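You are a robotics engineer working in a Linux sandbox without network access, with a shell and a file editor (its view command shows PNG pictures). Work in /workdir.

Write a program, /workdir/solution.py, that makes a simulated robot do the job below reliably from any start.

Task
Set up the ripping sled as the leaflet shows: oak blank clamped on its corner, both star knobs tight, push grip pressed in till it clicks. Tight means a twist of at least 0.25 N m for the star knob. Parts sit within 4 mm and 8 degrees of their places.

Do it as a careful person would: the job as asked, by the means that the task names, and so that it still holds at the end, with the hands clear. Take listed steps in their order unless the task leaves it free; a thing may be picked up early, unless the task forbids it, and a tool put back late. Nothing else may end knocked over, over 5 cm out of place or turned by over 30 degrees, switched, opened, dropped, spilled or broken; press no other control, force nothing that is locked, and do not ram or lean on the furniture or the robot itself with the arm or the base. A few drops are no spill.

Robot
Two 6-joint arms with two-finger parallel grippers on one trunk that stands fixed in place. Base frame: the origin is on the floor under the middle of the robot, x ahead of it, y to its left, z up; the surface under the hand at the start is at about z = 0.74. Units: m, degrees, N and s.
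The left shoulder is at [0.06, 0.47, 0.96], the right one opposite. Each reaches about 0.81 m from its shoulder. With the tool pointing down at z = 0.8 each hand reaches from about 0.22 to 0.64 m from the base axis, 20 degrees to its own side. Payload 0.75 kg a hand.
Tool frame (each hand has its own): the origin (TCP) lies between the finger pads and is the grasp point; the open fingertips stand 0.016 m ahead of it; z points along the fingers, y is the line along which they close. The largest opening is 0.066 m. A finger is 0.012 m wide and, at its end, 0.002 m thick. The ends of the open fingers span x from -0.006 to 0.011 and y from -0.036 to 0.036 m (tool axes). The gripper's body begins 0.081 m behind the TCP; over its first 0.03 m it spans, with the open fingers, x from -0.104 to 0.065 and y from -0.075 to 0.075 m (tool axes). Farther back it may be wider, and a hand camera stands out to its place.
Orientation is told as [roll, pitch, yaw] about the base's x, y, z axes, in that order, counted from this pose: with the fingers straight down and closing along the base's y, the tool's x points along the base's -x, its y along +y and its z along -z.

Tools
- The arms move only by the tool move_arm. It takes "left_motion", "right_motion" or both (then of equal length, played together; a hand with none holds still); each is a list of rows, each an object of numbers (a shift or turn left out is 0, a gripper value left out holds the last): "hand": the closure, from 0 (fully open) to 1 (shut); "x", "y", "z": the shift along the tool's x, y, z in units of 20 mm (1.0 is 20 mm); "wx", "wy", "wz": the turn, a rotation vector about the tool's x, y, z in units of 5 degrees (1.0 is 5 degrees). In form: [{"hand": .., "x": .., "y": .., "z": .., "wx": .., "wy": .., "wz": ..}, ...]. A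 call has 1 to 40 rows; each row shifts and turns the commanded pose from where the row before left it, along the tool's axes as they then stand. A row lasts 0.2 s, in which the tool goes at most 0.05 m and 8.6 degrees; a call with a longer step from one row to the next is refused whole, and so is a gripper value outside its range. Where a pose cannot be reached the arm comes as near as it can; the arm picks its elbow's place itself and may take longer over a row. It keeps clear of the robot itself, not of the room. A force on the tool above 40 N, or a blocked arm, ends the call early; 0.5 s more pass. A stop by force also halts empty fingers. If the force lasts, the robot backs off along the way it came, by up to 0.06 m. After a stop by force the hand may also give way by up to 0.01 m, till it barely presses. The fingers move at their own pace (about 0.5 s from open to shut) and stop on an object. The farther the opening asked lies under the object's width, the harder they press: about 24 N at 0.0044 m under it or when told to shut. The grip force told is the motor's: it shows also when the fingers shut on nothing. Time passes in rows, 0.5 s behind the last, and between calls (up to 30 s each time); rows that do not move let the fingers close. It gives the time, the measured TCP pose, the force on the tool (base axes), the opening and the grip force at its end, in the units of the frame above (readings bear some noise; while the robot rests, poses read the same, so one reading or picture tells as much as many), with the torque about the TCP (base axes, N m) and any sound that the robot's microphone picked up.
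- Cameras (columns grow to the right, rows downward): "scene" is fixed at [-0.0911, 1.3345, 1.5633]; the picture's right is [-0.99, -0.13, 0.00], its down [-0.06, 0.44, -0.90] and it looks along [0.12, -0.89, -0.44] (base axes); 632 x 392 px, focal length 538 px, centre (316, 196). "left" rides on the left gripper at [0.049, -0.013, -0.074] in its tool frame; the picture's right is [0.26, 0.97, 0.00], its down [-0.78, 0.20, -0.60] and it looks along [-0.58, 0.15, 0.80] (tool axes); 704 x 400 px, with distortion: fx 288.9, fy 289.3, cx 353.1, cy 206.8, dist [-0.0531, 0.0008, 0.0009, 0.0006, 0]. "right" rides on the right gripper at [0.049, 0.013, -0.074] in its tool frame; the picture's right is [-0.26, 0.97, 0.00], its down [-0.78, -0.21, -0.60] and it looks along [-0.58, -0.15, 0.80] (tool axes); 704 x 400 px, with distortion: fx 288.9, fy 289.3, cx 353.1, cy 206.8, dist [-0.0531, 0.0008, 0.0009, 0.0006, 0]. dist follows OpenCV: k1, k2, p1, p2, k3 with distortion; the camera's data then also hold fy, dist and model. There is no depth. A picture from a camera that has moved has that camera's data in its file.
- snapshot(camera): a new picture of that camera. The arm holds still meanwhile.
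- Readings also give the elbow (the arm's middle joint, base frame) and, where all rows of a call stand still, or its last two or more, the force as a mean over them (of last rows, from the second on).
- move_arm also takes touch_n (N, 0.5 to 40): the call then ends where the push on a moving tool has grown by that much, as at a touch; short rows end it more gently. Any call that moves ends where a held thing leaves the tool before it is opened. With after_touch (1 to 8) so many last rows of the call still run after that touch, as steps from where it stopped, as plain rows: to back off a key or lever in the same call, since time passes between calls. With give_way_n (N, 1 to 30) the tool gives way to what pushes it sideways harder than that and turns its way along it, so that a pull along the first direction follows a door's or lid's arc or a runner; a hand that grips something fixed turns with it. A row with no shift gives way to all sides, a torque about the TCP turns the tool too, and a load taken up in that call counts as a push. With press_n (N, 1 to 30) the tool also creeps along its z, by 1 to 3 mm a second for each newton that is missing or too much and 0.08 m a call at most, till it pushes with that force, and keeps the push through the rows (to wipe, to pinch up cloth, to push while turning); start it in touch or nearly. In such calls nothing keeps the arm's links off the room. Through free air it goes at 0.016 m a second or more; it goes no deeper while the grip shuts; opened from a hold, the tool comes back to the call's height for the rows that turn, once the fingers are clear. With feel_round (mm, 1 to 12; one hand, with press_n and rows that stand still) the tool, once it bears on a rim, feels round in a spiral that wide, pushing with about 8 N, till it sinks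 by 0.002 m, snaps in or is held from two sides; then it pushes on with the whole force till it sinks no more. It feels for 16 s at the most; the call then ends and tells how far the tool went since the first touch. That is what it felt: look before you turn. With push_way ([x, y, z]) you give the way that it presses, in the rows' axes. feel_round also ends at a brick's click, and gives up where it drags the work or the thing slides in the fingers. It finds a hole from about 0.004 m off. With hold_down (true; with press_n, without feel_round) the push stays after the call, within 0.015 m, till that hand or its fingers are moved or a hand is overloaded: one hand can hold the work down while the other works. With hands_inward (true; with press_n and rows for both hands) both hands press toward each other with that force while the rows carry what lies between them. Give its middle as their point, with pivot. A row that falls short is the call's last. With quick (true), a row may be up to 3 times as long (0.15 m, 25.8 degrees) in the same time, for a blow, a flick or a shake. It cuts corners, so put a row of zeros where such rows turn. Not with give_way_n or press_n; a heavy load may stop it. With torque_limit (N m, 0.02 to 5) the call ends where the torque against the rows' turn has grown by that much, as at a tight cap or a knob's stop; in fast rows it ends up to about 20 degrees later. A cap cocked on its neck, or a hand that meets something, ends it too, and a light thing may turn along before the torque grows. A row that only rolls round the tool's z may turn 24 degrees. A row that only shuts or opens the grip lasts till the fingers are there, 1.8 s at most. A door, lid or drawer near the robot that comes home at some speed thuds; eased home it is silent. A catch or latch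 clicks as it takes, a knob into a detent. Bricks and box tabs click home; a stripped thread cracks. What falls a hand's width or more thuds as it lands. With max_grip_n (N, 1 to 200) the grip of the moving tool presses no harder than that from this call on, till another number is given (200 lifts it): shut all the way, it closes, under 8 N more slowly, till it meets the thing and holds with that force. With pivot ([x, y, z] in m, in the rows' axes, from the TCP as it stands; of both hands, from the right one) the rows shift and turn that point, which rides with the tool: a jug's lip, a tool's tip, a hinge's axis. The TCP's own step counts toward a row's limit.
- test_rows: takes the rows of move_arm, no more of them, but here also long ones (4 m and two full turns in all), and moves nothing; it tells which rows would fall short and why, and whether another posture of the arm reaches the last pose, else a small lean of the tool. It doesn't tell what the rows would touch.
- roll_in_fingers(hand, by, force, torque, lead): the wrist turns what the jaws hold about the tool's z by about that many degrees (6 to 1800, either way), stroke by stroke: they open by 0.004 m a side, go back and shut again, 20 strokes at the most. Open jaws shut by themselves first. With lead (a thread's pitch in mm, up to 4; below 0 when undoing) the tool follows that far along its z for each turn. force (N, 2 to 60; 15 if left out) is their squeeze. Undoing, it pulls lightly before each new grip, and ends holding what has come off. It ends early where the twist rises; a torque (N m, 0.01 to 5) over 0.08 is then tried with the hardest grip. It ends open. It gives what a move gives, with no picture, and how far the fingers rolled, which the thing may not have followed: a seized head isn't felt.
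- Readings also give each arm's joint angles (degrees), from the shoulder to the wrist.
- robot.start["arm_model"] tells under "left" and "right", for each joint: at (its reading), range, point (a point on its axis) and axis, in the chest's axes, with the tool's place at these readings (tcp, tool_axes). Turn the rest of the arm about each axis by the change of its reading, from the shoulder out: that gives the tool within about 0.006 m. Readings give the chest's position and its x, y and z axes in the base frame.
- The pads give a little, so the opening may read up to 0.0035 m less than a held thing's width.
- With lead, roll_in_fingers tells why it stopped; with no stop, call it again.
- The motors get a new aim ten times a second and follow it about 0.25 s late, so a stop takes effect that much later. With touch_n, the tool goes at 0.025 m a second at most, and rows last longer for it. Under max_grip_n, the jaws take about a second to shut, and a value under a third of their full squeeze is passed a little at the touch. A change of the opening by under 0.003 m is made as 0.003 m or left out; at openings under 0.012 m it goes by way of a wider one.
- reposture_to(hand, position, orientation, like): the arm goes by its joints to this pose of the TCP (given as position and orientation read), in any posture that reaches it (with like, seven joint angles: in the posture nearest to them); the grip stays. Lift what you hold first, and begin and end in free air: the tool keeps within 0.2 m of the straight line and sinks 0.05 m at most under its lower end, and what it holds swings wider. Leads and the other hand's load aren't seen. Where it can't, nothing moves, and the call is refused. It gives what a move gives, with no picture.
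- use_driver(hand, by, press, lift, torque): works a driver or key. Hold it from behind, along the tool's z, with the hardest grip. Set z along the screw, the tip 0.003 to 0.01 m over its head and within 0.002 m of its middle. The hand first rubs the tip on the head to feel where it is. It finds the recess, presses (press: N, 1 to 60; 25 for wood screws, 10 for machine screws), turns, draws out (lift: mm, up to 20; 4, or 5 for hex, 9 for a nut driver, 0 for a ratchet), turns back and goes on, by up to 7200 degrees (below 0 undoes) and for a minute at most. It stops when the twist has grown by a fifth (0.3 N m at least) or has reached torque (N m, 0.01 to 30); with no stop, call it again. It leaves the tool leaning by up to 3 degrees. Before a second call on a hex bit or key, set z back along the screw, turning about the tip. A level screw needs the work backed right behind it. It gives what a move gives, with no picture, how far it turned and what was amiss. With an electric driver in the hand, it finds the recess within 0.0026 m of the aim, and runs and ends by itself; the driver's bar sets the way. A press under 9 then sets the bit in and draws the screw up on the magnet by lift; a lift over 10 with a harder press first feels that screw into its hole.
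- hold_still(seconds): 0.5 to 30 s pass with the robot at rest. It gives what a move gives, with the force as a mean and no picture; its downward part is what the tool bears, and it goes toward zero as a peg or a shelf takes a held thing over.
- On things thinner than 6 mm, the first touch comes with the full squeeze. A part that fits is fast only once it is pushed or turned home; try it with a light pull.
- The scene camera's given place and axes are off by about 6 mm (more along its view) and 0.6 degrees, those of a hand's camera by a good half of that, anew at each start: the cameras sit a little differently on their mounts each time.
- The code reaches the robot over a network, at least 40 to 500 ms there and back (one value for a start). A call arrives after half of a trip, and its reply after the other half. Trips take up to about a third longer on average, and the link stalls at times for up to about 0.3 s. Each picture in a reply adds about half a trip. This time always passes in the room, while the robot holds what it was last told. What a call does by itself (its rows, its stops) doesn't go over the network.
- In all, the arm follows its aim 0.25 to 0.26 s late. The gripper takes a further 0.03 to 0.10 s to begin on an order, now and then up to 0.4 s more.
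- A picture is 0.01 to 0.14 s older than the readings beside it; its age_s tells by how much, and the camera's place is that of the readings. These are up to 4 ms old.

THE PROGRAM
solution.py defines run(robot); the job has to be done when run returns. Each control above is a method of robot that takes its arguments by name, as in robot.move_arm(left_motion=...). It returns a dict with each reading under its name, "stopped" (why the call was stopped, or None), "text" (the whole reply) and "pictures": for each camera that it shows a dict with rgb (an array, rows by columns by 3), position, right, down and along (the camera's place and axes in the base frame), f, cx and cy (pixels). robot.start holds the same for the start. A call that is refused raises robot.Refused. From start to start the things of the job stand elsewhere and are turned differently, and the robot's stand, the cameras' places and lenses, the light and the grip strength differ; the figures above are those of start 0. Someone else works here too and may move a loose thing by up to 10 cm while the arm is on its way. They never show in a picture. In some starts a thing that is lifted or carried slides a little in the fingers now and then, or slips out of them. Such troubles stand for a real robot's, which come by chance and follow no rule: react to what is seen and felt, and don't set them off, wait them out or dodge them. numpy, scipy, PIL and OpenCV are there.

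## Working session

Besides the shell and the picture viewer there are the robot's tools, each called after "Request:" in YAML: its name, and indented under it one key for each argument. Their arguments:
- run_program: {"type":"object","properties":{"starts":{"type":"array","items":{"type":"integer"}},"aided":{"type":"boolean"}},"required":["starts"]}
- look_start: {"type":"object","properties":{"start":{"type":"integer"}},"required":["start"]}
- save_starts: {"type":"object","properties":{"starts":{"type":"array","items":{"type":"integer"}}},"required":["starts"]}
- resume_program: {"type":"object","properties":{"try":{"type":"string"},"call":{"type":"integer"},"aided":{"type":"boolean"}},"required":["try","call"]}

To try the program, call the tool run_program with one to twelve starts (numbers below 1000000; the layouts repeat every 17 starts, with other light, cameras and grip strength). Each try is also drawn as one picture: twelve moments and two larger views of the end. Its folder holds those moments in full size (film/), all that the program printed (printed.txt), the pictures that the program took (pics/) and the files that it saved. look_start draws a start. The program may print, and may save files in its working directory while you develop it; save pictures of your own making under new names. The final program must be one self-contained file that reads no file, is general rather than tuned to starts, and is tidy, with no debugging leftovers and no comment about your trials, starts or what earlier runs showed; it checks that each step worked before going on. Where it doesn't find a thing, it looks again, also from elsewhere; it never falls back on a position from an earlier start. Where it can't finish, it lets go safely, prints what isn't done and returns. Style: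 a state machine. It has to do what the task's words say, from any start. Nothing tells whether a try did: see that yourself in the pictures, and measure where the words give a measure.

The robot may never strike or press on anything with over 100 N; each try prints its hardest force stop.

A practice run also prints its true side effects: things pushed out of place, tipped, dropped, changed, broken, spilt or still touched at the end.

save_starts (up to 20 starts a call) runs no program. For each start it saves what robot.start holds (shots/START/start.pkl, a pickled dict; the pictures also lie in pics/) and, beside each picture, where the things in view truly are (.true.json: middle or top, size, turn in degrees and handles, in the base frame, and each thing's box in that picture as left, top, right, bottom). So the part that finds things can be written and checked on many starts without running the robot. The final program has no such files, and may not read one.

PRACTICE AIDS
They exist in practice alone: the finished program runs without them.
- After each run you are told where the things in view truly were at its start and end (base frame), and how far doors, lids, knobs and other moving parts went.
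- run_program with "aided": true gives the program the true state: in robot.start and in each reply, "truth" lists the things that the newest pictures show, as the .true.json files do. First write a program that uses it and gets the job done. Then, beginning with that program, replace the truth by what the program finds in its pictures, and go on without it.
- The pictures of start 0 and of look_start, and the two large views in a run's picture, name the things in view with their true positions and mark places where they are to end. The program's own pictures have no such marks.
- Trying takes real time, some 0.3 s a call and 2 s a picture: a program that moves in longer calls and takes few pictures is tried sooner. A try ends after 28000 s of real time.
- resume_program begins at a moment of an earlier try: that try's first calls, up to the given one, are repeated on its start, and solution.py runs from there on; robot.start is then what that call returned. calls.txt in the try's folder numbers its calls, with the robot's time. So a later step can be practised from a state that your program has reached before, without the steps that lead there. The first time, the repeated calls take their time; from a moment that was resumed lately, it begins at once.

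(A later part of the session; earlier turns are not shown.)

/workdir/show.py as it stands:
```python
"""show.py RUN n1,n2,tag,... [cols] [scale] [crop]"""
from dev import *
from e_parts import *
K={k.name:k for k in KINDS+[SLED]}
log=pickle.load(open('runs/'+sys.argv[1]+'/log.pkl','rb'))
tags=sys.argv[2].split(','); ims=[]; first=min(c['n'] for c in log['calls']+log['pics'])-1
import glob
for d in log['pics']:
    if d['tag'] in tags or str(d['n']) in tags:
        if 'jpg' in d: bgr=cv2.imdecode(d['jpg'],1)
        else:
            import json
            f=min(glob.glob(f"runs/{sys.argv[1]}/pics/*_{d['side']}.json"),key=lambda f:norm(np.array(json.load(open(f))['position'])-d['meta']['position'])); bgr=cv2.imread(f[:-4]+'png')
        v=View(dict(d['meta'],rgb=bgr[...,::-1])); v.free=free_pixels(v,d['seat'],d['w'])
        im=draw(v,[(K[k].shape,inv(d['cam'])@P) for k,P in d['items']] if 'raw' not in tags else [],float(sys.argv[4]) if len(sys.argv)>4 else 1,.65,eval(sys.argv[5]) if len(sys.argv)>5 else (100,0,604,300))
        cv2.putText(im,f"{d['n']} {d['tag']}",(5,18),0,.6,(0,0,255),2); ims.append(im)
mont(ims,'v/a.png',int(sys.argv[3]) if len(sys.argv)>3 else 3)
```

```bash
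cd /workdir; grep -n "" runs/020_start2/log.txt | sed -n '/\[6[0-9]\]/,/\[8[0-9]\]/p' | grep -v found | cut -c1-170 | head -20; awk '/PLAN star knob/{f=1} f' runs/020_start2/log.txt | cut -c1-210 | head -120
```

```text
18:[60]    sled 0.84 537 [ 0.3  0.6  0.1  0.1 -0.2 -0.1]
19:[60]    sled 0.87 475 [ 0.6  0.9  0.3  0.1 -0.3 -0.1]
20:[60]    sled 0.86 616 [ 1.6 -0.3  1.2  0.  -0.1 -0. ]
21:[60]    sled 0.90 658 [ 0.5 -0.4  0.7 -0.1  0.1  0.1]
22:[60]    sled 0.89 263 [ 2.2 -1.1  2.5 -0.1  0.   0. ]
23:[60]    sled 0.98 71 [ 1.9 -1.5  1.7 -0.1 -0.1  0. ]
24:[60]    sled 0.00 0 [0. 0. 0. 0. 0. 0.]
25:[60]    sled 0.00 0 [0. 0. 0. 0. 0. 0.]
26:[60]    sled 0.83 526 [-0.3 -0.  -0.7  0.   0.   0. ]
27:[60]    sled 0.86 381 [-0.3  1.6  1.5  0.2 -0.1 -0. ]
28:[60]    sled 0.82 5 [-1.4  1.4  0.6  0.2  0.1 -0. ]
29:[60]    sled 0.89 341 [-1.9  2.1  0.6  0.2  0.1  0. ]
30:[60]    sled 0.80 99 [-2.2  3.   1.4  0.4  0.1  0. ]
31:[60]    sled 0.00 0 [0. 0. 0. 0. 0. 0.]
32:[60]    sled 0.00 0 [0. 0. 0. 0. 0. 0.]
33:[60]    sled 0.97 30 [-0.2 -0.  -0.   0.   0.  -0. ]
34:[60] errors [array([-1. ,  0.4, -0.5,  2.9,  1.7,  1.4]), array([ 0.7, -0.3,  0.2, -1.4, -0.8, -0.5])] sled [ 441.4 -126.3  760. ]
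51:[60] CHOOSE t 111
52:[60] PLAN vee block [290.1  -7.6 754. ] right tilt 0 > 0 pad [ 0.  0. 15.] cost 0.41 to [ 409.6 -196.4  752. ]
53:[60] FETCH t 111
[472] PLAN star knob [ 539.8 -327.   751. ] right tilt 0 > 0 pad [ 0.  0. 18.] cost 0.00 to [ 451.5 -196.3  828. ]
[472] FETCH t 779
[475]    locate star knob 0.72 204 [ 0.1  0.1  0.  -0.  -0.  -0.4]
[478]    askew 0.65 0.66 [ 0.4  0.3  0.3  1.  -0.5  1. ]
[478]    locate star knob 0.65 408 [ 0.2 -0.   0.2  0.1 -0.   0.7]
[482]    settled [0.2 0.  0.1] opening 62.10
[483]    grip 36.70 of 38.50 tool moved [-1.5  0.2  0.  -0.  -0.1  0.3]
[484] CARRY t 799
[486]    behold star knob 0.70 179 [-1.   0.   0.1 -0.   0.6  0. ] [0.65, 0.65, 0.36, 0.64]
[486]    sled 0.90 89 [ 0.   0.5 -0.2  0.1  0.   0.1]
[486] INSERT t 802
[488]    behold star knob 0.65 179 [-0.2 -0.1  0.3  0.5 -0.   0.3] [0.6, 0.6, 0.33, 0.6]
[488]    sled 0.83 59 [-0.  -0.  -0.1  0.   0.   0. ]
[490]    lined up [0.4 0.3 0.8]
[491]       lower [-0.3 -0.6  6.7] [-0.   0.7  0.4 -0.  -0.4  0.1]
[493]       lower [-0.2 -0.6  6.6] [ 0.   1.2  0.6 -0.   0.   0. ]
[493] THREAD t 812
[495]       orbit 59.92 [-0.5 -0.3 -0.2] [-0.   0.6  0.4  0.1  0.2  0.4] twist 0.07 False
[498] SCREW t 821
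[498] STROKE right 240.00 1.67 tilt 0.00
[501]    sled 0.81 161 [-0.4 -0.1 -0.4 -0.1  0.  -0.1]
[505]    knob 0.67 193 [ 0.1  1.  -1. ]
[507]    grip 36.70 of 38.50 tool moved [-0.1 -0.   0.4  0.3 -0.2  0.1]
[509]       orbit 64.59 [ 0.5  0.6 -0.3] [ 0.1  0.8  0.1 -0.  -0.   0.6] twist 0.08 False
[510]       orbit 64.93 [ 0.6 -0.  -0. ] [-0.1  0.9 -0.  -0.1  0.1  0.7] twist 0.09 False
[511]       orbit 65.50 [ 0.4 -0.8 -0.6] [-0.  -0.   0.4 -0.2  0.   0.5] twist 0.06 False
[512]       orbit 45.07 [-0.4 -0.4  0.1] [-0.2 -0.5  0.5  0.3 -0.3  0.2] twist 0.06 False
[512]    turned 300.00
[514] SCREW t 854
[516]    knob 0.64 192 [-0.   0.3 -1.4]
[517]    grip 36.70 of 38.50 tool moved [-0.8  0.1 -1.2 -0.3 -0.1 -0.1]
[519]       orbit 64.90 [ 0.3  0.6 -0.2] [ 0.   1.  -0.   0.2  0.4  0.3] twist 0.06 False
[520]       orbit 64.54 [ 0.9 -0.3 -0.2] [-0.1  0.8  0.1  0.2  0.1  0.8] twist 0.09 False
[521]       orbit 65.59 [ 0.3 -0.7  0. ] [-0.1 -0.4  0.3  0.2 -0.1  0.3] twist 0.06 False
[522]       orbit 44.96 [-0.4 -0.2 -0.5] [-0.2 -0.4  0.2  0.1  0.   0.2] twist 0.09 False
[522]    turned 540.00
[524] SCREW t 880
[526]    knob 0.63 192 [-0.4 -0.1 -1.2]
[528]    grip 36.70 of 38.50 tool moved [-0.8  0.2  0.2 -0.1  0.  -0.4]
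[530]       orbit 65.00 [0.2 0.9 0.2] [ 0.1  0.9 -0.   0.1  0.1  0.3] twist 0.06 False
[531]       orbit 64.93 [ 1.  -0.2 -0.3] [-0.1  0.8  0.   0.2  0.1  0.4] twist 0.05 False
[532]       orbit 65.19 [ 0.3 -1.1 -0.4] [-0.1 -0.3  0.4  0.2 -0.2  0.3] twist 0.10 False
[533]       orbit 44.87 [-0.6 -0.4  0. ] [-0.2 -0.3  0.2  0.2  0.   0.3] twist 0.07 False
[533]    turned 779.99
[535] SCREW t 906
[537]    knob 0.64 191 [-0.  -0.2 -1.1]
[539]    grip 36.70 of 38.50 tool moved [-0.3 -0.1 -0.3 -0.2  0.2 -0.1]
[541]       orbit 64.81 [ 0.4  0.9 -0.3] [ 0.1  0.9 -0.  -0.   0.2  0.5] twist 0.04 False
[542]       orbit 64.93 [ 0.9 -0.2 -0.1] [-0.1  0.8  0.   0.2  0.1  0.6] twist 0.14 False
[543]       orbit 65.49 [ 0.3 -1.2 -0.5] [-0.  -0.3  0.2  0.2  0.   0.3] twist 0.04 False
[544]       orbit 44.67 [-0.5 -0.3 -0.1] [-0.1 -0.5  0.5  0.2 -0.3  0.3] twist 0.12 False
[544]    turned 1019.89
[546] SCREW t 932
[548]    knob 0.65 191 [ 0.   0.1 -1.2]
[552]    grip 36.70 of 38.50 tool moved [-0.2 -0.4  0.3  0.3  0.1  0.2]
[554]       orbit 64.60 [ 0.3  0.9 -0.3] [ 0.   0.8  0.2  0.1 -0.1  0.4] twist 0.08 False
[555]       orbit 65.24 [ 0.9 -0.4 -0.4] [-0.1  0.8  0.1  0.2 -0.   0.2] twist 0.04 False
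[556]       orbit 64.99 [ 0.6 -0.9 -0.1] [-0.1 -0.2  0.4  0.2 -0.   0.4] twist 0.05 False
[557]       orbit 45.17 [-0.5 -0.8 -0. ] [-0.2 -0.5  0.5  0.3 -0.4  0.4] twist 0.07 False
[557]    turned 1259.89
[559] SCREW t 961
[561]    knob 0.64 192 [ 0.1  0.2 -1.2]
[563]    grip 36.70 of 38.50 tool moved [-0.4  0.2 -0.9 -0.3  0.1 -0.5]
[565]       orbit 64.81 [ 0.4  0.7 -0.1] [-0.   0.9  0.   0.2  0.1  0.4] twist 0.06 False
[566]       orbit 64.94 [ 0.5 -0.1 -0.1] [-0.2  0.7  0.2  0.3 -0.2  0.4] twist 0.12 False
[567]       orbit 64.78 [ 0.3 -0.5 -0.3] [-0.1 -0.5  0.4  0.3 -0.2  0.7] twist 0.12 False
[568]       orbit 45.96 [-0.3 -0.5 -0.4] [-0.1 -0.5  0.4 -0.1 -0.2  0.3] twist 0.07 False
[568]    turned 1500.38
[570] SCREW t 988
[572]    knob 0.61 192 [-0.1 -0.1 -1.2]
[573]    grip 36.90 of 38.50 tool moved [ 0.3  0.  -0.5 -0.2  0.1 -0.1]
[575]       orbit 65.01 [ 0.5  0.7 -0.3] [ 0.1  0.7  0.2  0.  -0.1  0.3] twist 0.06 False
[576]       orbit 64.83 [ 0.7  0.  -0.1] [-0.2  0.8 -0.   0.3 -0.1  0.5] twist 0.07 False
[577]       orbit 65.39 [-0.  -0.7 -0.3] [-0.1 -0.3  0.2  0.2  0.   0.2] twist 0.06 False
[578]       orbit 44.77 [-0.3 -0.5 -0.2] [-0.1 -0.3  0.1  0.   0.1  0.2] twist 0.09 False
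[578]    turned 1740.37
[580] SCREW t 1014
[582]    knob 0.62 192 [ 0.3  0.  -1.2]
[584]    grip 36.70 of 38.50 tool moved [-0.4  0.2 -0.8 -0.2 -0.1 -0.3]
[586]       orbit 64.90 [ 0.   0.3 -0.3] [ 0.   0.9 -0.1  0.2  0.1  0.3] twist 0.10 False
[587]       orbit 64.93 [ 0.3  0.  -0.2] [-0.2  0.8  0.   0.3 -0.1  0.3] twist 0.10 False
[588]       orbit 64.99 [ 0.1 -0.1 -0.3] [-0.2 -0.5  0.7  0.2 -0.4  0.4] twist 0.07 False
[589]       orbit 45.36 [ 0.1 -0.3 -0.4] [-0.1 -0.4  0.4  0.1 -0.1  0.3] twist 0.08 False
[589]    turned 1980.56
[591] SCREW t 1040
[593]    knob 0.61 192 [-0.5 -0.1 -1. ]
[594]    grip 36.90 of 38.50 tool moved [ 0.4  0.1 -0.2 -0.3  0.  -0.3]
[596]       orbit 64.70 [ 0.4  0.7 -0.3] [-0.1  0.9  0.   0.2  0.1  0.5] twist 0.10 False
[597]       orbit 65.13 [ 0.6 -0.2 -0.1] [-0.2  0.9 -0.   0.3  0.1  0.4] twist 0.11 False
[598]       orbit 64.39 [ 0.3 -0.7 -0.3] [-0.1 -0.3  0.3  0.3  0.   1. ] twist 0.26 False
[599]       orbit 28.68 [-0.4 -0.2 -0.3] [ 0.   1.1  0.4  0.  -0.1  0. ] twist -0.34 stopped in row 6 (right hand): the torque grew by the amount asked; the commanded pose is 
[599]    turned 2203.45
[601] TIGHTEN t 1066
[603]    knob 0.55 203 [-0.2 -0.1 -0.9]
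[608]    grip 37.90 of 38.50 tool moved [ 0.9 -0.1 -0.4 -0.   0.3  0.1]
[610]       orbit 2.90 [-0.2 -0.  -0.5] [0.1 1.7 0.7 0.1 0.2 0.8] twist 0.25 False
[611]       orbit 3.40 [-0.3  0.4 -0.7] [ 0.   1.6  0.6 -0.   0.2  0.8] twist 0.20 False
[612]       orbit 3.50 [-0.4  0.1 -0.6] [ 0.   1.3  0.8 -0.1 -0.2  0.8] twist 0.22 False
[613]       orbit 2.90 [-0.  -0.  -0.1] [-0.   1.4  0.6  0.1 -0.   1.3] twist 0.45 False
[614]       orbit 2.70 [-0.1  0.2 -0.1] [-0.   1.5  0.4  0.   0.1  1.6] twist 0.49 False
[615]       orbit 2.80 [ 0.1  0.2 -0.1] [-0.1  1.5  0.4  0.2  0.2  1.3] twist 0.59 False
[616]       orbit 2.80 [-0.   0.1 -0.1] [-0.1  1.6  0.3  0.3  0.3  1.4] twist 0.61 False
[617]       orbit 2.60 [-0.1  0.1 -0. ] [-0.1  1.4  0.6  0.4 -0.2  1.6] twist 0.64 False
[618]       orbit 2.80 [ 0.  -0.   0.2] [-0.1  1.4  0.5  0.4 -0.2  1.4] twist 0.67 False
[623]    sled 0.78 166 [-1.   0.5  1.1 -0.   0.1 -0.3]
[623]    knob 0.79 204 [-0.   0.2 -1.9]
[623] TICK t 1099
[623] DONE star knob
[623] CHOOSE t 1099
[623] PLAN star knob [ 587.8 -231.   749.5] right tilt 6 > 6 pad [ 0.  0. 18.] cost 0.07 to [450.1 -55.8 828. ]
[623] FETCH t 1099
[626]    askew 0.63 0.69 [ 0.3  2.2 -1.7  1.3 -1.5  0.7]
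[626]    locate star knob 0.69 200 [ 0.3  2.2 -1.7  1.3 -1.5  0.7]
[629]    askew 0.63 0.64 [-0.2 -0.5 -0.8 -0.5 -0.2 -0.4]
[629]    locate star knob 0.63 404 [-0.3 -0.4 -0.7 -0.   0.  -0.4]
[632]    settled [-0.2  0.1  0.6] opening 61.90
[633]    grip 37.90 of 38.50 tool moved [ 0.4  1.3  0.7 -0.2  0.2  0.1]
[634] CARRY t 1116
[636]    behold star knob 0.76 189 [ 0.2 -0.1 -0.8  0.1  1.2  0.2] [0.71, 0.71, 0.69, 0.71]
[636]    sled 0.79 87 [-0.  -0.1 -0.2 -0.   0.  -0.1]
```

View /workdir/runs/020_start2/film.png

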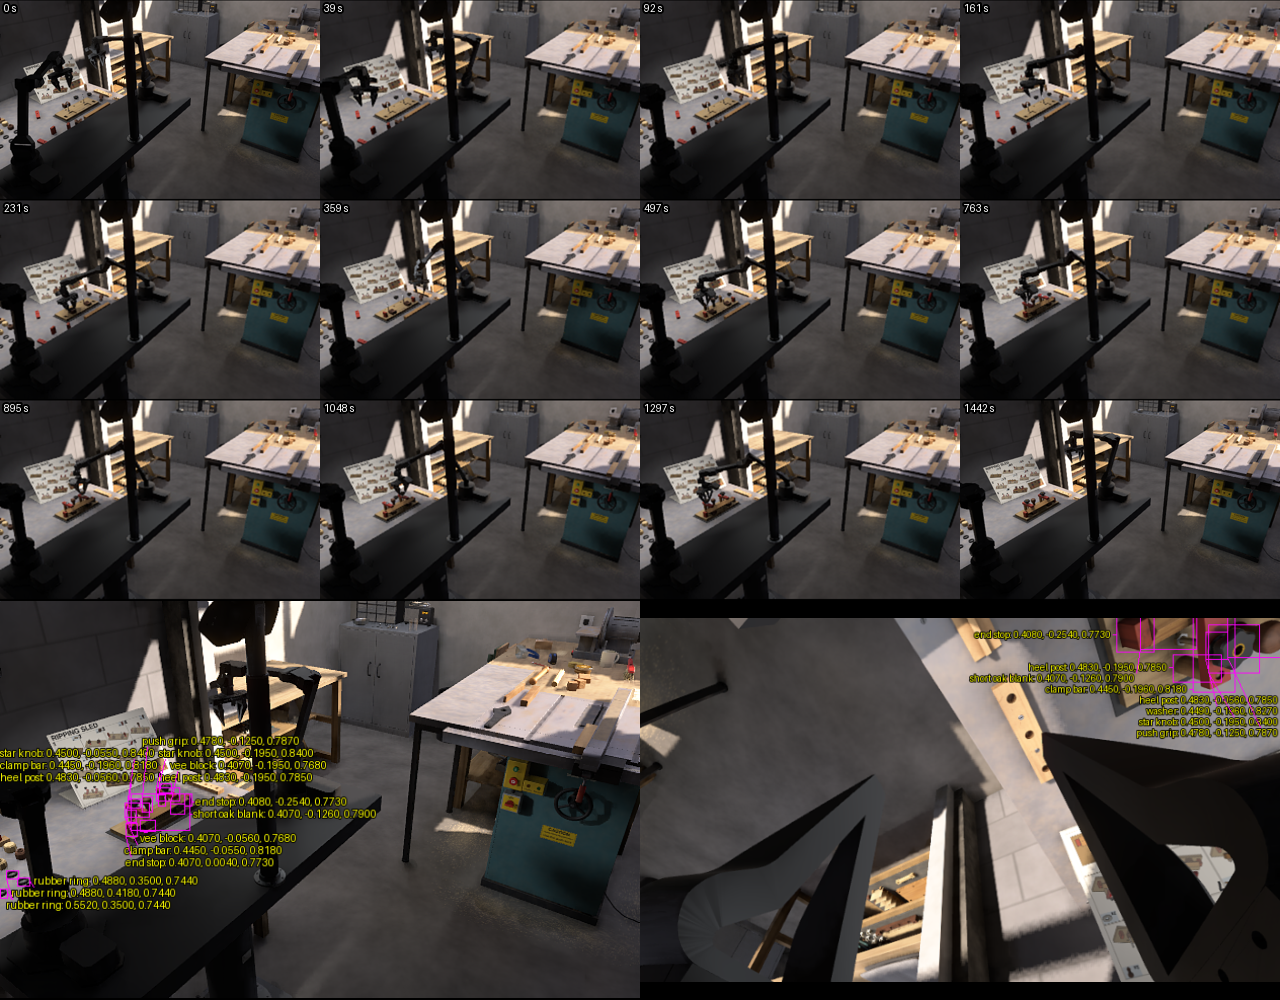

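```bash
cd /workdir && cat > lg.sh <<'EOF'
#!/bin/bash
# lg.sh RUN a b [grep -v pattern]
awk -v a=$2 -v b=$3 '{n=substr($1,2)+0; if(n>=a&&n<=b) print}' runs/$1/log.txt | grep -Ev "${4:-XXXX}" | sed -E 's/ +/ /g; s/\[ /[/g; s/ \]/]/g' | cut -c1-${W:-170}
EOF
chmod +x lg.sh; ./lg.sh 020_start2 61 75; ./lg.sh 020_start7 61 345 "CHOOSE|FETCH|CARRY|INSERT|CHECK|TICK|lower|settled"
```

```text
[63] askew 0.03 0.03 [-1.3 -16.2 -0.2 0.5 0.5 -1.]
[63] locate vee block 0.03 248 [-1.2 -16.4 -0. 0. 0. -0.8]
[63] TROUBLE the vee block isn't where it was
[63] RECOVER t 145
[65] CHOOSE t 148
[65] SEEK t 148
[72] found vee block 0.73 [235.3 43.7 754.2] lying 0
[72] CHOOSE t 158
[72] PLAN vee block [235.3 43.7 754.2] right tilt 0 > 0 pad [0. 0. 15.] cost 0.41 to [409.6 -196.4 752.]
[72] FETCH t 158
[75] locate vee block 0.79 248 [0. 0.5 -0. -0. -0.1 0.6]
[64] locate vee block 0.82 248 [-0.1 -0. -0.2 -0. -0. -0.]
[67] locate vee block 0.80 496 [-0.1 0. -0.2 -0. 0. -0.1]
[69] grip 35.20 of 36.00 tool moved [-0. 0.1 -0.1 -0. -0.2 -0.]
[70] tight travel -8.21
[72] behold vee block 0.79 205 [-0. -0. 0. -0.2 -0.1 -0.1] [0.74, 0.74, 0.51, 0.48]
[72] sled 0.88 309 [-0.2 0.1 0.6 -0.2 -0.2 -0.]
[74] behold vee block 0.75 205 [0.1 0.1 0.2 -0.2 0. -0.1] [0.7, 0.7, 0.43, 0.42]
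[74] sled 0.71 142 [-0.2 -0.3 -0. -0.1 -0. 0.]
[81] lined up [0.7 0.8 0.2]
[84] behold vee block 0.74 204 [0.1 -0.1 -0.1 0.3 0.7 -0.1] [0.69, 0.69, 0.44, 0.54]
[84] IN [-0.8 -0.1 0.7] [0.7 -0.4 -0.1]
[89] sled 0.84 301 [0.2 0.6 -0. -0.1 -0.1 0.1]
[89] SEATED? vee block 0.76 248 [-0.4 0.5 0. 0.2 -0.5 0.] free 0.81 [-0. 0.6 0.2 0.3 -1.3 0.]
[89] DONE vee block
[89] PLAN vee block [565.1 169. 754.] left tilt 24 ~ 24 pad [0. 0. 15.] cost 3.54 to [350. -125. 738.8]
[92] locate vee block 0.81 248 [0.7 0.3 -0.2 0. 0. -0.2]
[95] locate vee block 0.67 435 [-0.3 -0.3 0.4 -0. -0.1 0.]
[104] grip 35.20 of 36.00 tool moved [-0.7 -1.1 0.4 0.3 -0.1 0.4]
[108] behold vee block 0.80 143 [0. -0. 0.1 0. 0.7 -0.1] [0.72, 0.72, 0.72, 0.72]
[108] SET_DOWN t 205
[116] set down [-1.8 -0.4 0.1 -0.5 1. -0.3]
[119] PLAN vee block [350.2 -126.6 753.7] right tilt 0 > 0 pad [0. 0. 15.] cost 0.41 to [461.7 -95.6 751.8]
[123] locate vee block 0.79 248 [-0.1 -0.5 -0.3 0. 0.1 -0.2]
[126] askew 0.41 0.42 [-0.1 0.2 -0.6 0.6 0.2 -0.2]
[126] locate vee block 0.41 496 [-0. -0. -0.4 0. 0.1 -0.]
[126] TROUBLE the vee block isn't where it was
[126] RECOVER t 234
[128] SEEK t 236
[135] found vee block 0.69 [294.9 -195.8 753.4] lying 0
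[135] PLAN vee block [294.9 -195.8 753.4] right tilt 0 > 0 pad [0. 0. 15.] cost 0.41 to [461.7 -95.6 751.8]
[138] locate vee block 0.80 248 [0.5 -0.1 -0.2 0. 0. 0.1]
[141] locate vee block 0.77 496 [0. -0.1 -0.2 0.1 -0. -0.1]
[145] grip 35.20 of 36.00 tool moved [0.8 0.6 0. 0.1 0.1 -0.3]
[148] behold vee block 0.72 201 [0. 0. -0.4 -0.3 -0.1 0.4] [0.67, 0.67, 0.65, 0.67]
[148] sled 0.89 239 [0.2 -0.4 -0. -0. -0. -0.1]
[150] behold vee block 0.71 200 [0.1 -0. -0.1 -0.1 0.1 -0.1] [0.66, 0.66, 0.66, 0.34]
[150] sled 0.75 127 [-0. 0.3 0.1 -0. -0. 0.1]
[157] lined up [-0.9 -0.7 0.4]
[161] felt: stopped in row 3 (right hand): it sank and bears again, or is held from two sides; the commanded pose is now t
[162] felt [-0.6 -0.3 -0.1]
[163] behold vee block 0.70 140 [-9.9 -0.4 -8.4 -0.8 44.7 -2.] [0.57, 0.57, 0.63, 0.31]
[163] NOT IN [-10.6 0. 7.6] [0.9 44.7 1.7]
[167] behold vee block 0.69 140 [0.1 -0.2 -0.2 0.1 -0.1 -0.1] [0.62, 0.49, 0.5, 0.44]
[167] roamed 0.63 -> 0.63 139 [-0.3 -0.7 0.3 0. -0. -0.2]
[167] sled 0.63 139 [-0.3 -0.7 0.3 -0. -0.1 -0.2]
[167] PLAN vee block [430. -110. 817.9] right tilt 34 ~ 46 pad [-1.7 0.5 1.4] cost 14.41 to [339.5 -139.5 762.8]
[169] behold vee block 0.84 140 [-7.1 -0.1 7.2 1.1 0.1 0.9] [0.61, 0.75, 0.75, 0.66]
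[169] PLAN vee block [357.8 -126.5 822.] right tilt 39 ~ 45 pad [-11.9 0.6 1.5] cost 15.12 to [339.4 -103.9 762.8]
[171] behold vee block 0.76 199 [10.8 0.7 12.9 0.7 -44.4 0.7] [0.62, 0.7, 0.38, 0.62]
[171] PLAN vee block [346.2 -77.6 839.2] right tilt 55 ~ 0 pad [-1.1 -0. 14.4] cost 5.07 to [350. -125. 738.8]
[173] behold vee block 0.83 199 [-0. -0. 0.1 -0.2 -0.5 -0.1] [0.77, 0.77, 0.77, 0.77]
[173] SET_DOWN t 319
[175] TROUBLE move_arm was refused: row 1 steps farther than a row can; nothing moved
[175] RECOVER t 324
[180] behold vee block 0.84 200 [-0.2 0. 0. 0.1 -0.1 -0.] [0.78, 0.78, 0.78, 0.78]
[180] SET_DOWN t 330
[185] set down [-1.1 -0.6 -0.3 0.2 0.2 0.4]
[188] PLAN vee block [349.1 -149.1 753.7] right tilt 0 > 0 pad [0. 0. 15.] cost 0.41 to [461.2 -96.2 751.8]
[191] locate vee block 0.72 248 [0.1 0.2 -0.4 -0. -0. 0.6]
[194] askew 0.65 0.65 [-0.2 -0.3 0.4 -0.2 0.1 -0.]
[194] locate vee block 0.65 496 [-0.2 -0.2 0.3 -0. 0. -0.1]
[199] grip 35.20 of 36.00 tool moved [-1.4 -1.5 -0.7 0.6 -0.4 -0.]
[202] behold vee block 0.71 205 [-1.4 0. 0.1 -0.3 -0.3 0.1] [0.66, 0.67, 0.67, 0.44]
[202] sled 0.81 161 [0.2 0.4 0.3 0.1 0.1 0.1]
[204] behold vee block 0.64 204 [0.1 0.1 -0.1 -0.2 0.2 0.] [0.6, 0.6, 0.62, 0.4]
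[204] sled 0.73 180 [-0.2 0.1 0.3 0.1 0.1 0.1]
[207] lined up [-0.2 -0.4 -1.2]
[210] behold vee block 0.59 176 [-0. -0.1 0.1 0.3 -0. 0.] [0.54, 0.54, 0.21, 0.41]
[210] IN [-0.2 0.2 0.3] [-0.1 -0.4 -0.1]
[215] sled 0.72 229 [-0.6 -0.2 -0.8 -0.1 -0.2 0.]
[215] SEATED? vee block 0.68 220 [0.4 0.1 -0.1 -0.1 -0.1 -0.3] free 0.68 [0.6 -0.1 -0.3 -0.6 -0.5 -0.2]
[215] DONE vee block
[215] PLAN end stop [490.1 150.2 765.1] left tilt 0 > 0 pad [0. 0. 26.] cost 0.00 to [460.7 102.9 745.8]
[219] locate end stop 0.72 183 [-0.4 -0.5 -0.3 0.1 0. -1.2]
[222] locate end stop 0.68 366 [0.4 0.6 0.2 0.1 0. 1.8]
[226] grip 14.90 of 16.00 tool moved [-0.6 0.1 -0.7 -0.5 -0. -0.3]
[229] behold end stop 0.72 127 [-1.1 0.2 1.3 0.8 1.1 1.2] [0.65, 0.65, 0.59, 0.46]
[229] sled 0.83 119 [0.6 0.4 -0.4 0. -0. -0.]
[231] behold end stop 0.66 127 [-0.1 0. 0.2 0.2 0.3 0.1] [0.59, 0.59, 0.41, 0.52]
[231] sled 0.79 93 [0.1 -0.2 0.2 -0. -0. -0.1]
[234] lined up [-0.2 -0. -0.2]
[239] behold end stop 0.55 103 [0. 0.1 0.1 -0.4 0.7 -0.] [0.48, 0.46, 0.45, 0.48]
[239] IN [-0. 0.6 -0.2] [-0.1 -0.7 -0.1]
[244] sled 0.79 126 [-0.2 0.3 -0.2 0. -0. 0.]
[244] SEATED? end stop 0.67 164 [0.3 0.2 0.2 -0.1 -0.1 2.6] free 0.74 [2.5 0.3 2.2 -0.2 -2.1 3.]
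[244] DONE end stop
[244] PLAN end stop [428.2 176.9 764.9] left tilt 12 ~ 12 pad [0. 0. 26.] cost 2.52 to [325. -100. 738.8]
[247] locate end stop 0.74 183 [-0.1 0.1 -0.2 0.1 -0. 0.7]
[250] askew 0.63 0.64 [0.5 0.1 0.5 0.5 -0. -0.]
[250] locate end stop 0.63 366 [0.4 0. 0.1 0.2 -0. 0.1]
[253] grip 14.90 of 16.00 tool moved [-0.5 0.2 0.8 0.1 0.2 0.]
[256] behold end stop 0.69 92 [3.2 -0.3 -5. -0.3 -3.7 1.] [0.5, 0.5, 0.52, 0.59]
[256] PLAN end stop [324.6 -100.9 822.] left tilt 12 ~ 16 pad [-2. -0.3 19.4] cost 2.65 to [425. 250. 738.8]
[258] behold end stop 0.73 92 [-0.1 0. 0.1 0.2 0.1 0.1] [0.63, 0.63, 0.44, 0.48]
[258] SET_DOWN t 445
[263] set down [1.2 -0.3 6.1 0. -0. -0.]
[263] TROUBLE the spot on the table isn't free
[263] RECOVER t 453
[267] behold end stop 0.69 92 [-0.5 -0. 0.5 0.2 -0.3 -0.1] [0.59, 0.59, 0.43, 0.42]
[267] SET_DOWN t 462
[272] set down [1.7 -0.9 4.7 0.8 -0.8 0.5]
[275] PLAN end stop [323.4 -101. 764.6] right tilt 0 > 0 pad [0. 0. 26.] cost 0.00 to [461. -154.6 745.8]
[279] locate end stop 0.75 183 [-0.8 1. -0.2 -0.2 0. 1.9]
[282] locate end stop 0.74 366 [-0.2 -0.1 -0.5 -0.3 0. 0.1]
[287] grip 14.90 of 16.00 tool moved [-0.3 -0.6 -0.9 0. 0.1 0.1]
[290] behold end stop 0.63 130 [-0.1 0.1 0.2 0. 0.5 0.2] [0.57, 0.57, 0.46, 0.38]
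[290] sled 0.85 124 [0. 0.1 0.2 0.1 0. 0.2]
[292] behold end stop 0.48 129 [-0. 0. 0.1 -0.4 0.3 -0.3] [0.43, 0.43, 0.37, 0.28]
[292] sled 0.68 89 [-0.2 -0.1 0.1 0. -0. 0.1]
[295] lined up [0.4 -0. -0.]
[300] behold end stop 0.47 105 [0. -0. -0. 0.6 -0.1 0.1] [0.41, 0.42, 0.43, 0.41]
[300] IN [-0.3 -0.2 0.9] [-0.2 -0.6 0.2]
[305] sled 0.83 140 [-0. -0.5 0. 0.1 0.1 -0.2]
[305] SEATED? end stop 0.62 111 [0.4 -0.3 0.2 -0.1 -0.2 -2.8] free 0.70 [1.9 -1.2 2.3 -0.9 -1.4 -2.1]
[305] DONE end stop
[305] PLAN push grip [662.9 -333.4 754.1] right tilt 32 > 54 pad [0. 0. 61.] cost 7.08 to [531. -26. 747.]
[308] askew 0.76 0.77 [1.2 -0.1 -0. -0.2 -1. -0.]
[308] locate push grip 0.76 183 [0.6 -0.1 -0.1 -0.2 -0.1 0.]
[311] askew 0.73 0.73 [0. 0.1 0.1 0.2 -0. 0.]
[311] locate push grip 0.73 264 [0. 0.1 0.1 0.2 -0. -0.]
[314] grip 33.00 of 34.80 tool moved [0.2 0.8 -0.2 -0.1 -0.3 0.1]
[317] behold push grip 0.87 49 [-0.4 0.2 -0.7 0.3 0.1 0.4] [0.66, 0.65, 0.66, 0.57]
[317] sled 0.83 101 [0.1 0.2 0.4 -0. -0. -0.1]
[319] behold push grip 0.85 49 [0. 0.1 -0.2 -0. -0.1 -0.] [0.65, 0.65, 0.63, 0.56]
[319] sled 0.85 108 [0.1 -0.2 0.2 0.1 -0. -0.]
[326] lined up [2.3 0. 1.9]
[329] felt: None
[330] felt [-5.3 1.6 11.4]
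[333] behold push grip 0.82 52 [1.6 -0.1 -1. -0.5 0.4 -0.6] [0.64, 0.64, 0.65, 0.45]
[333] NOT IN [-3.2 1.6 12.8] [-0.7 -0.6 -0.2]
[337] behold push grip 0.83 52 [0.2 0. -0.2 0. 0.1 0.] [0.64, 0.64, 0.64, 0.64]
[337] sled 0.85 87 [-0. 0.2 0.2 -0. -0. 0.]
[339] behold push grip 0.85 52 [0. 0. -0.1 -0. -0.1 -0.] [0.66, 0.66, 0.63, 0.56]
[339] sled 0.87 104 [-0.2 -0.3 0.2 0.1 0. -0.]
[345] lined up [0.4 -0.3 0.6]
```

```bash
cd /workdir && ./py show.py 020_start7 150,163,229,239,256,258,292,300,317 3 1 "(100,0,604,340)"; ./lg.sh 020_start7 346 620 "CHOOSE|FETCH|CARRY|INSERT|CHECK|TICK|settled|askew" | grep -A75 -m1 "PLAN blank"
```

```text
[430] PLAN blank [334. 58.9 753.1] left tilt 0 > 45 pad [0. 0. 0.] cost 2.16 to [461.3 -25.8 788.8]
[436] locate blank 0.75 307 [-0. -0.1 -0.1 -0. 0. -0.1]
[439] locate blank 0.73 447 [0. -0. -0. -0.1 0.1 -0.]
[442] grip 29.40 of 30.00 tool moved [-1. 0.2 0.1 -0.2 0.2 0.3]
[445] behold blank 0.93 125 [-0.6 0.4 0.1 1.4 -0.1 -0.3] [0.83, 0.79, 0.84, 0.63]
[445] roamed 0.68 -> 0.64 58 [-17.6 0.2 0.7 -0. -0.1 0.7]
[445] sled 0.64 58 [-17.6 0.2 0.7 -0. -0.1 0.7]
[445] PLAN blank [460. -22.8 865.6] left tilt 44 > 46 pad [-0.4 -0.3 -0.] cost 2.29 to [443.7 -26.3 788.8]
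[447] behold blank 0.92 126 [-0.4 0.1 0. -0.2 0. -0.] [0.82, 0.86, 0.78, 0.82]
[447] sled 0.75 23 [-2.3 -0.2 0.1 -0. -0. -0.3]
[449] behold blank 0.93 192 [-0.7 0.2 0.3 -0.8 0. -0.] [0.86, 0.86, 0.81, 0.76]
[449] sled 0.22 29 [0.6 1.5 -0.2 0. 0. 0.2]
[451] behold blank 0.93 194 [-0.4 -0. 0. -0. 0.1 -0.] [0.87, 0.82, 0.79, 0.82]
[451] sled 0.23 27 [1.3 1.1 0. -0. 0. 0.6]
[453] behold blank 0.94 196 [-0.3 0. 0. 0. 0. -0.] [0.87, 0.87, 0.77, 0.72]
[453] sled 0.35 41 [0.1 1.4 0.4 -0. -0. 0.6]
[459] lined up [-0.3 0.3 -0.4]
[460] lower [-0.8 -2. 27.6] [0.3 0.6 -0.7 -0.5 0.2 0.2]
[461] lower [-1.6 -3.3 20.9] [0.2 0.5 -0.6 -0.6 0.3 0.1]
[462] lower [-2.2 -2.6 14.] [0.2 0.4 -0.6 -0.5 -0.2 0.2]
[464] lower [-1.5 -4.5 13.1] [-0. 1.2 0.8 0.9 -0.2 0.1]
[465] felt: None
[466] felt [-12.4 1. -0.9]
[467] behold blank 0.86 126 [0.6 0. 1.2 -0.3 -0.5 0.1] [0.77, 0.77, 0.6, 0.72]
[467] IN [-11.5 1.6 -1.7] [-0.9 2. -0.7]
[474] roamed 0.36 -> 0.59 124 [17. -0. 0.1 0. 0.1 -0.7]
[474] sled 0.59 124 [17. -0. 0.1 0. 0.1 -0.7]
[474] SEATED? blank 0.32 453 [0.6 0.6 -0.5 0.1 -0.3 0.5] free 0.40 [-12.5 2.5 5.2 -0.4 5. 0.2]
[474] TROUBLE the blank isn't where it was
[474] RECOVER t 782
[476] SEEK t 784
[484] found blank 0.63 [394.8 -21.1 755.2] lying 0
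[484] PLAN blank [394.8 -21.1 755.2] right tilt 3 > 45 pad [0. 0. 0.] cost 2.16 to [460.7 -25.8 788.8]
[489] locate blank 0.79 272 [-1. -0.7 0.3 0. -0. 0.3]
[492] locate blank 0.73 414 [-0.1 -0. 0. -0. -0.1 0.]
[495] grip 29.60 of 30.00 tool moved [-0.2 -0.3 -0.1 0.1 -0.3 0.1]
[498] behold blank 0.80 195 [-0.2 -0. -0.2 -3.6 0.1 0.3] [0.74, 0.68, 0.75, 0.51]
[498] roamed 0.64 -> 0.69 43 [-3.3 0. 0.1 -0. -0. 0.]
[498] sled 0.64 42 [-0. 0.1 0. 0. 0. 0.]
[500] behold blank 0.73 192 [-0.1 -0. -0.1 0. 0. -0.] [0.68, 0.68, 0.65, 0.64]
[500] sled 0.65 47 [-0.3 -0.4 -0.2 -0. 0. -0.1]
[507] lined up [1.1 1.6 1.4]
[508] lower [-1.1 -1. 25.9] [-0.1 0.6 -0.2 -0.5 0. 0.1]
[509] lower [-1.3 -0.8 20.1] [-0.1 0.5 -0.2 -0.4 -0. 0.2]
[510] lower [-1.4 -1.2 14.] [-0.1 0.5 -0.3 -0.3 -0.1 -0.]
[511] lower [-0.4 -1. 11.2] [0. 0.8 -0.4 0.1 0.1 -0.1]
[512] lower [1.6 -0.4 9.6] [0.1 0.9 -0.1 -0.1 -0.2 0.6]
[513] lower [3.2 -0. 8.2] [0.3 1.1 -0.2 -0. -0. 0.7]
[514] lower [3.8 0.2 6.3] [0.2 1.2 -0.1 -0.2 -0.4 0.6]
[516] lower [4. 1.5 5.7] [-0. 1.3 0.6 1. -0.2 -0.1]
[517] behold blank 0.77 188 [2. 0. 1.2 0.6 -1. -0.2] [0.6, 0.59, 0.71, 0.69]
[517] IN [4.8 -0.4 4.9] [-1.2 1.5 0.3]
[524] sled 0.75 120 [0.5 -0.2 -0. -0.1 0.1 -0.]
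[524] SEATED? blank 0.40 441 [0.4 0.1 0.4 0.1 3.1 0.2] free 0.77 [-4. -0.1 0.5 -0.3 13.2 -0.]
[524] TROUBLE the blank isn't in its seat
[524] RECOVER t 860
[526] PLAN blank [463.3 -26. 791.9] right tilt 58 > 45 pad [0. 0. 0.] cost 5.79 to [460.8 -26.1 788.8]
[531] locate blank 0.77 452 [-0.4 -0.1 0.4 0.2 0.1 0.3]
[534] locate blank 0.73 655 [0. -0.1 -0. 0. 0.2 0.]
[537] grip 29.40 of 30.00 tool moved [0.5 -0.7 1. 0.5 0.3 -0.2]
[540] behold blank 0.80 193 [-0.1 0. 1.3 -3.1 1.1 0.1] [0.74, 0.7, 0.77, 0.66]
[540] roamed 0.55 -> 0.56 46 [-17.4 -1.4 0.4 0. -0. 0.]
[540] sled 0.55 27 [0.2 -0.2 -0.1 -0. 0. 0.2]
[542] behold blank 0.76 195 [-0.1 -0. 1.1 -0. -0.7 0.] [0.7, 0.59, 0.59, 0.58]
[542] sled 0.50 48 [-0.1 -0. -0.1 -0. 0. -0.]
[543] lined up [0. -0.1 0.1]
[544] lower [-1.5 2.7 25.7] [0.2 0.4 -0.3 -0. 0.1 -0.4]
[545] lower [-2.7 2.4 15.8] [0.1 0.2 -0.3 -0.5 0. 0.3]
[546] lower [-2.3 2.5 10.] [0.2 0.5 -0.3 -0.2 0.1 0.3]
[547] lower [-1.5 3.1 8.3] [0.1 0.8 -0.1 -0.1 -0.4 0.6]
[548] lower [-0. 3.5 6.8] [0.2 0.9 -0. 0. -0.5 0.7]
[549] lower [1.7 3.7 5.2] [0.2 1. -0.1 0.4 -0.5 0.5]
[550] lower [3.1 4.5 3.9] [0.2 0.9 0.3 -0. -0.9 0.6]
[552] lower [3.3 4.7 4.] [0. 1.3 0.7 1. -0.4 0.]
[553] behold blank 0.75 180 [-0.2 0. -0.4 0.2 -0.4 -0.3] [0.69, 0.6, 0.72, 0.57]
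[553] IN [2.9 4.9 4.2] [-1.2 1.2 0.5]
```

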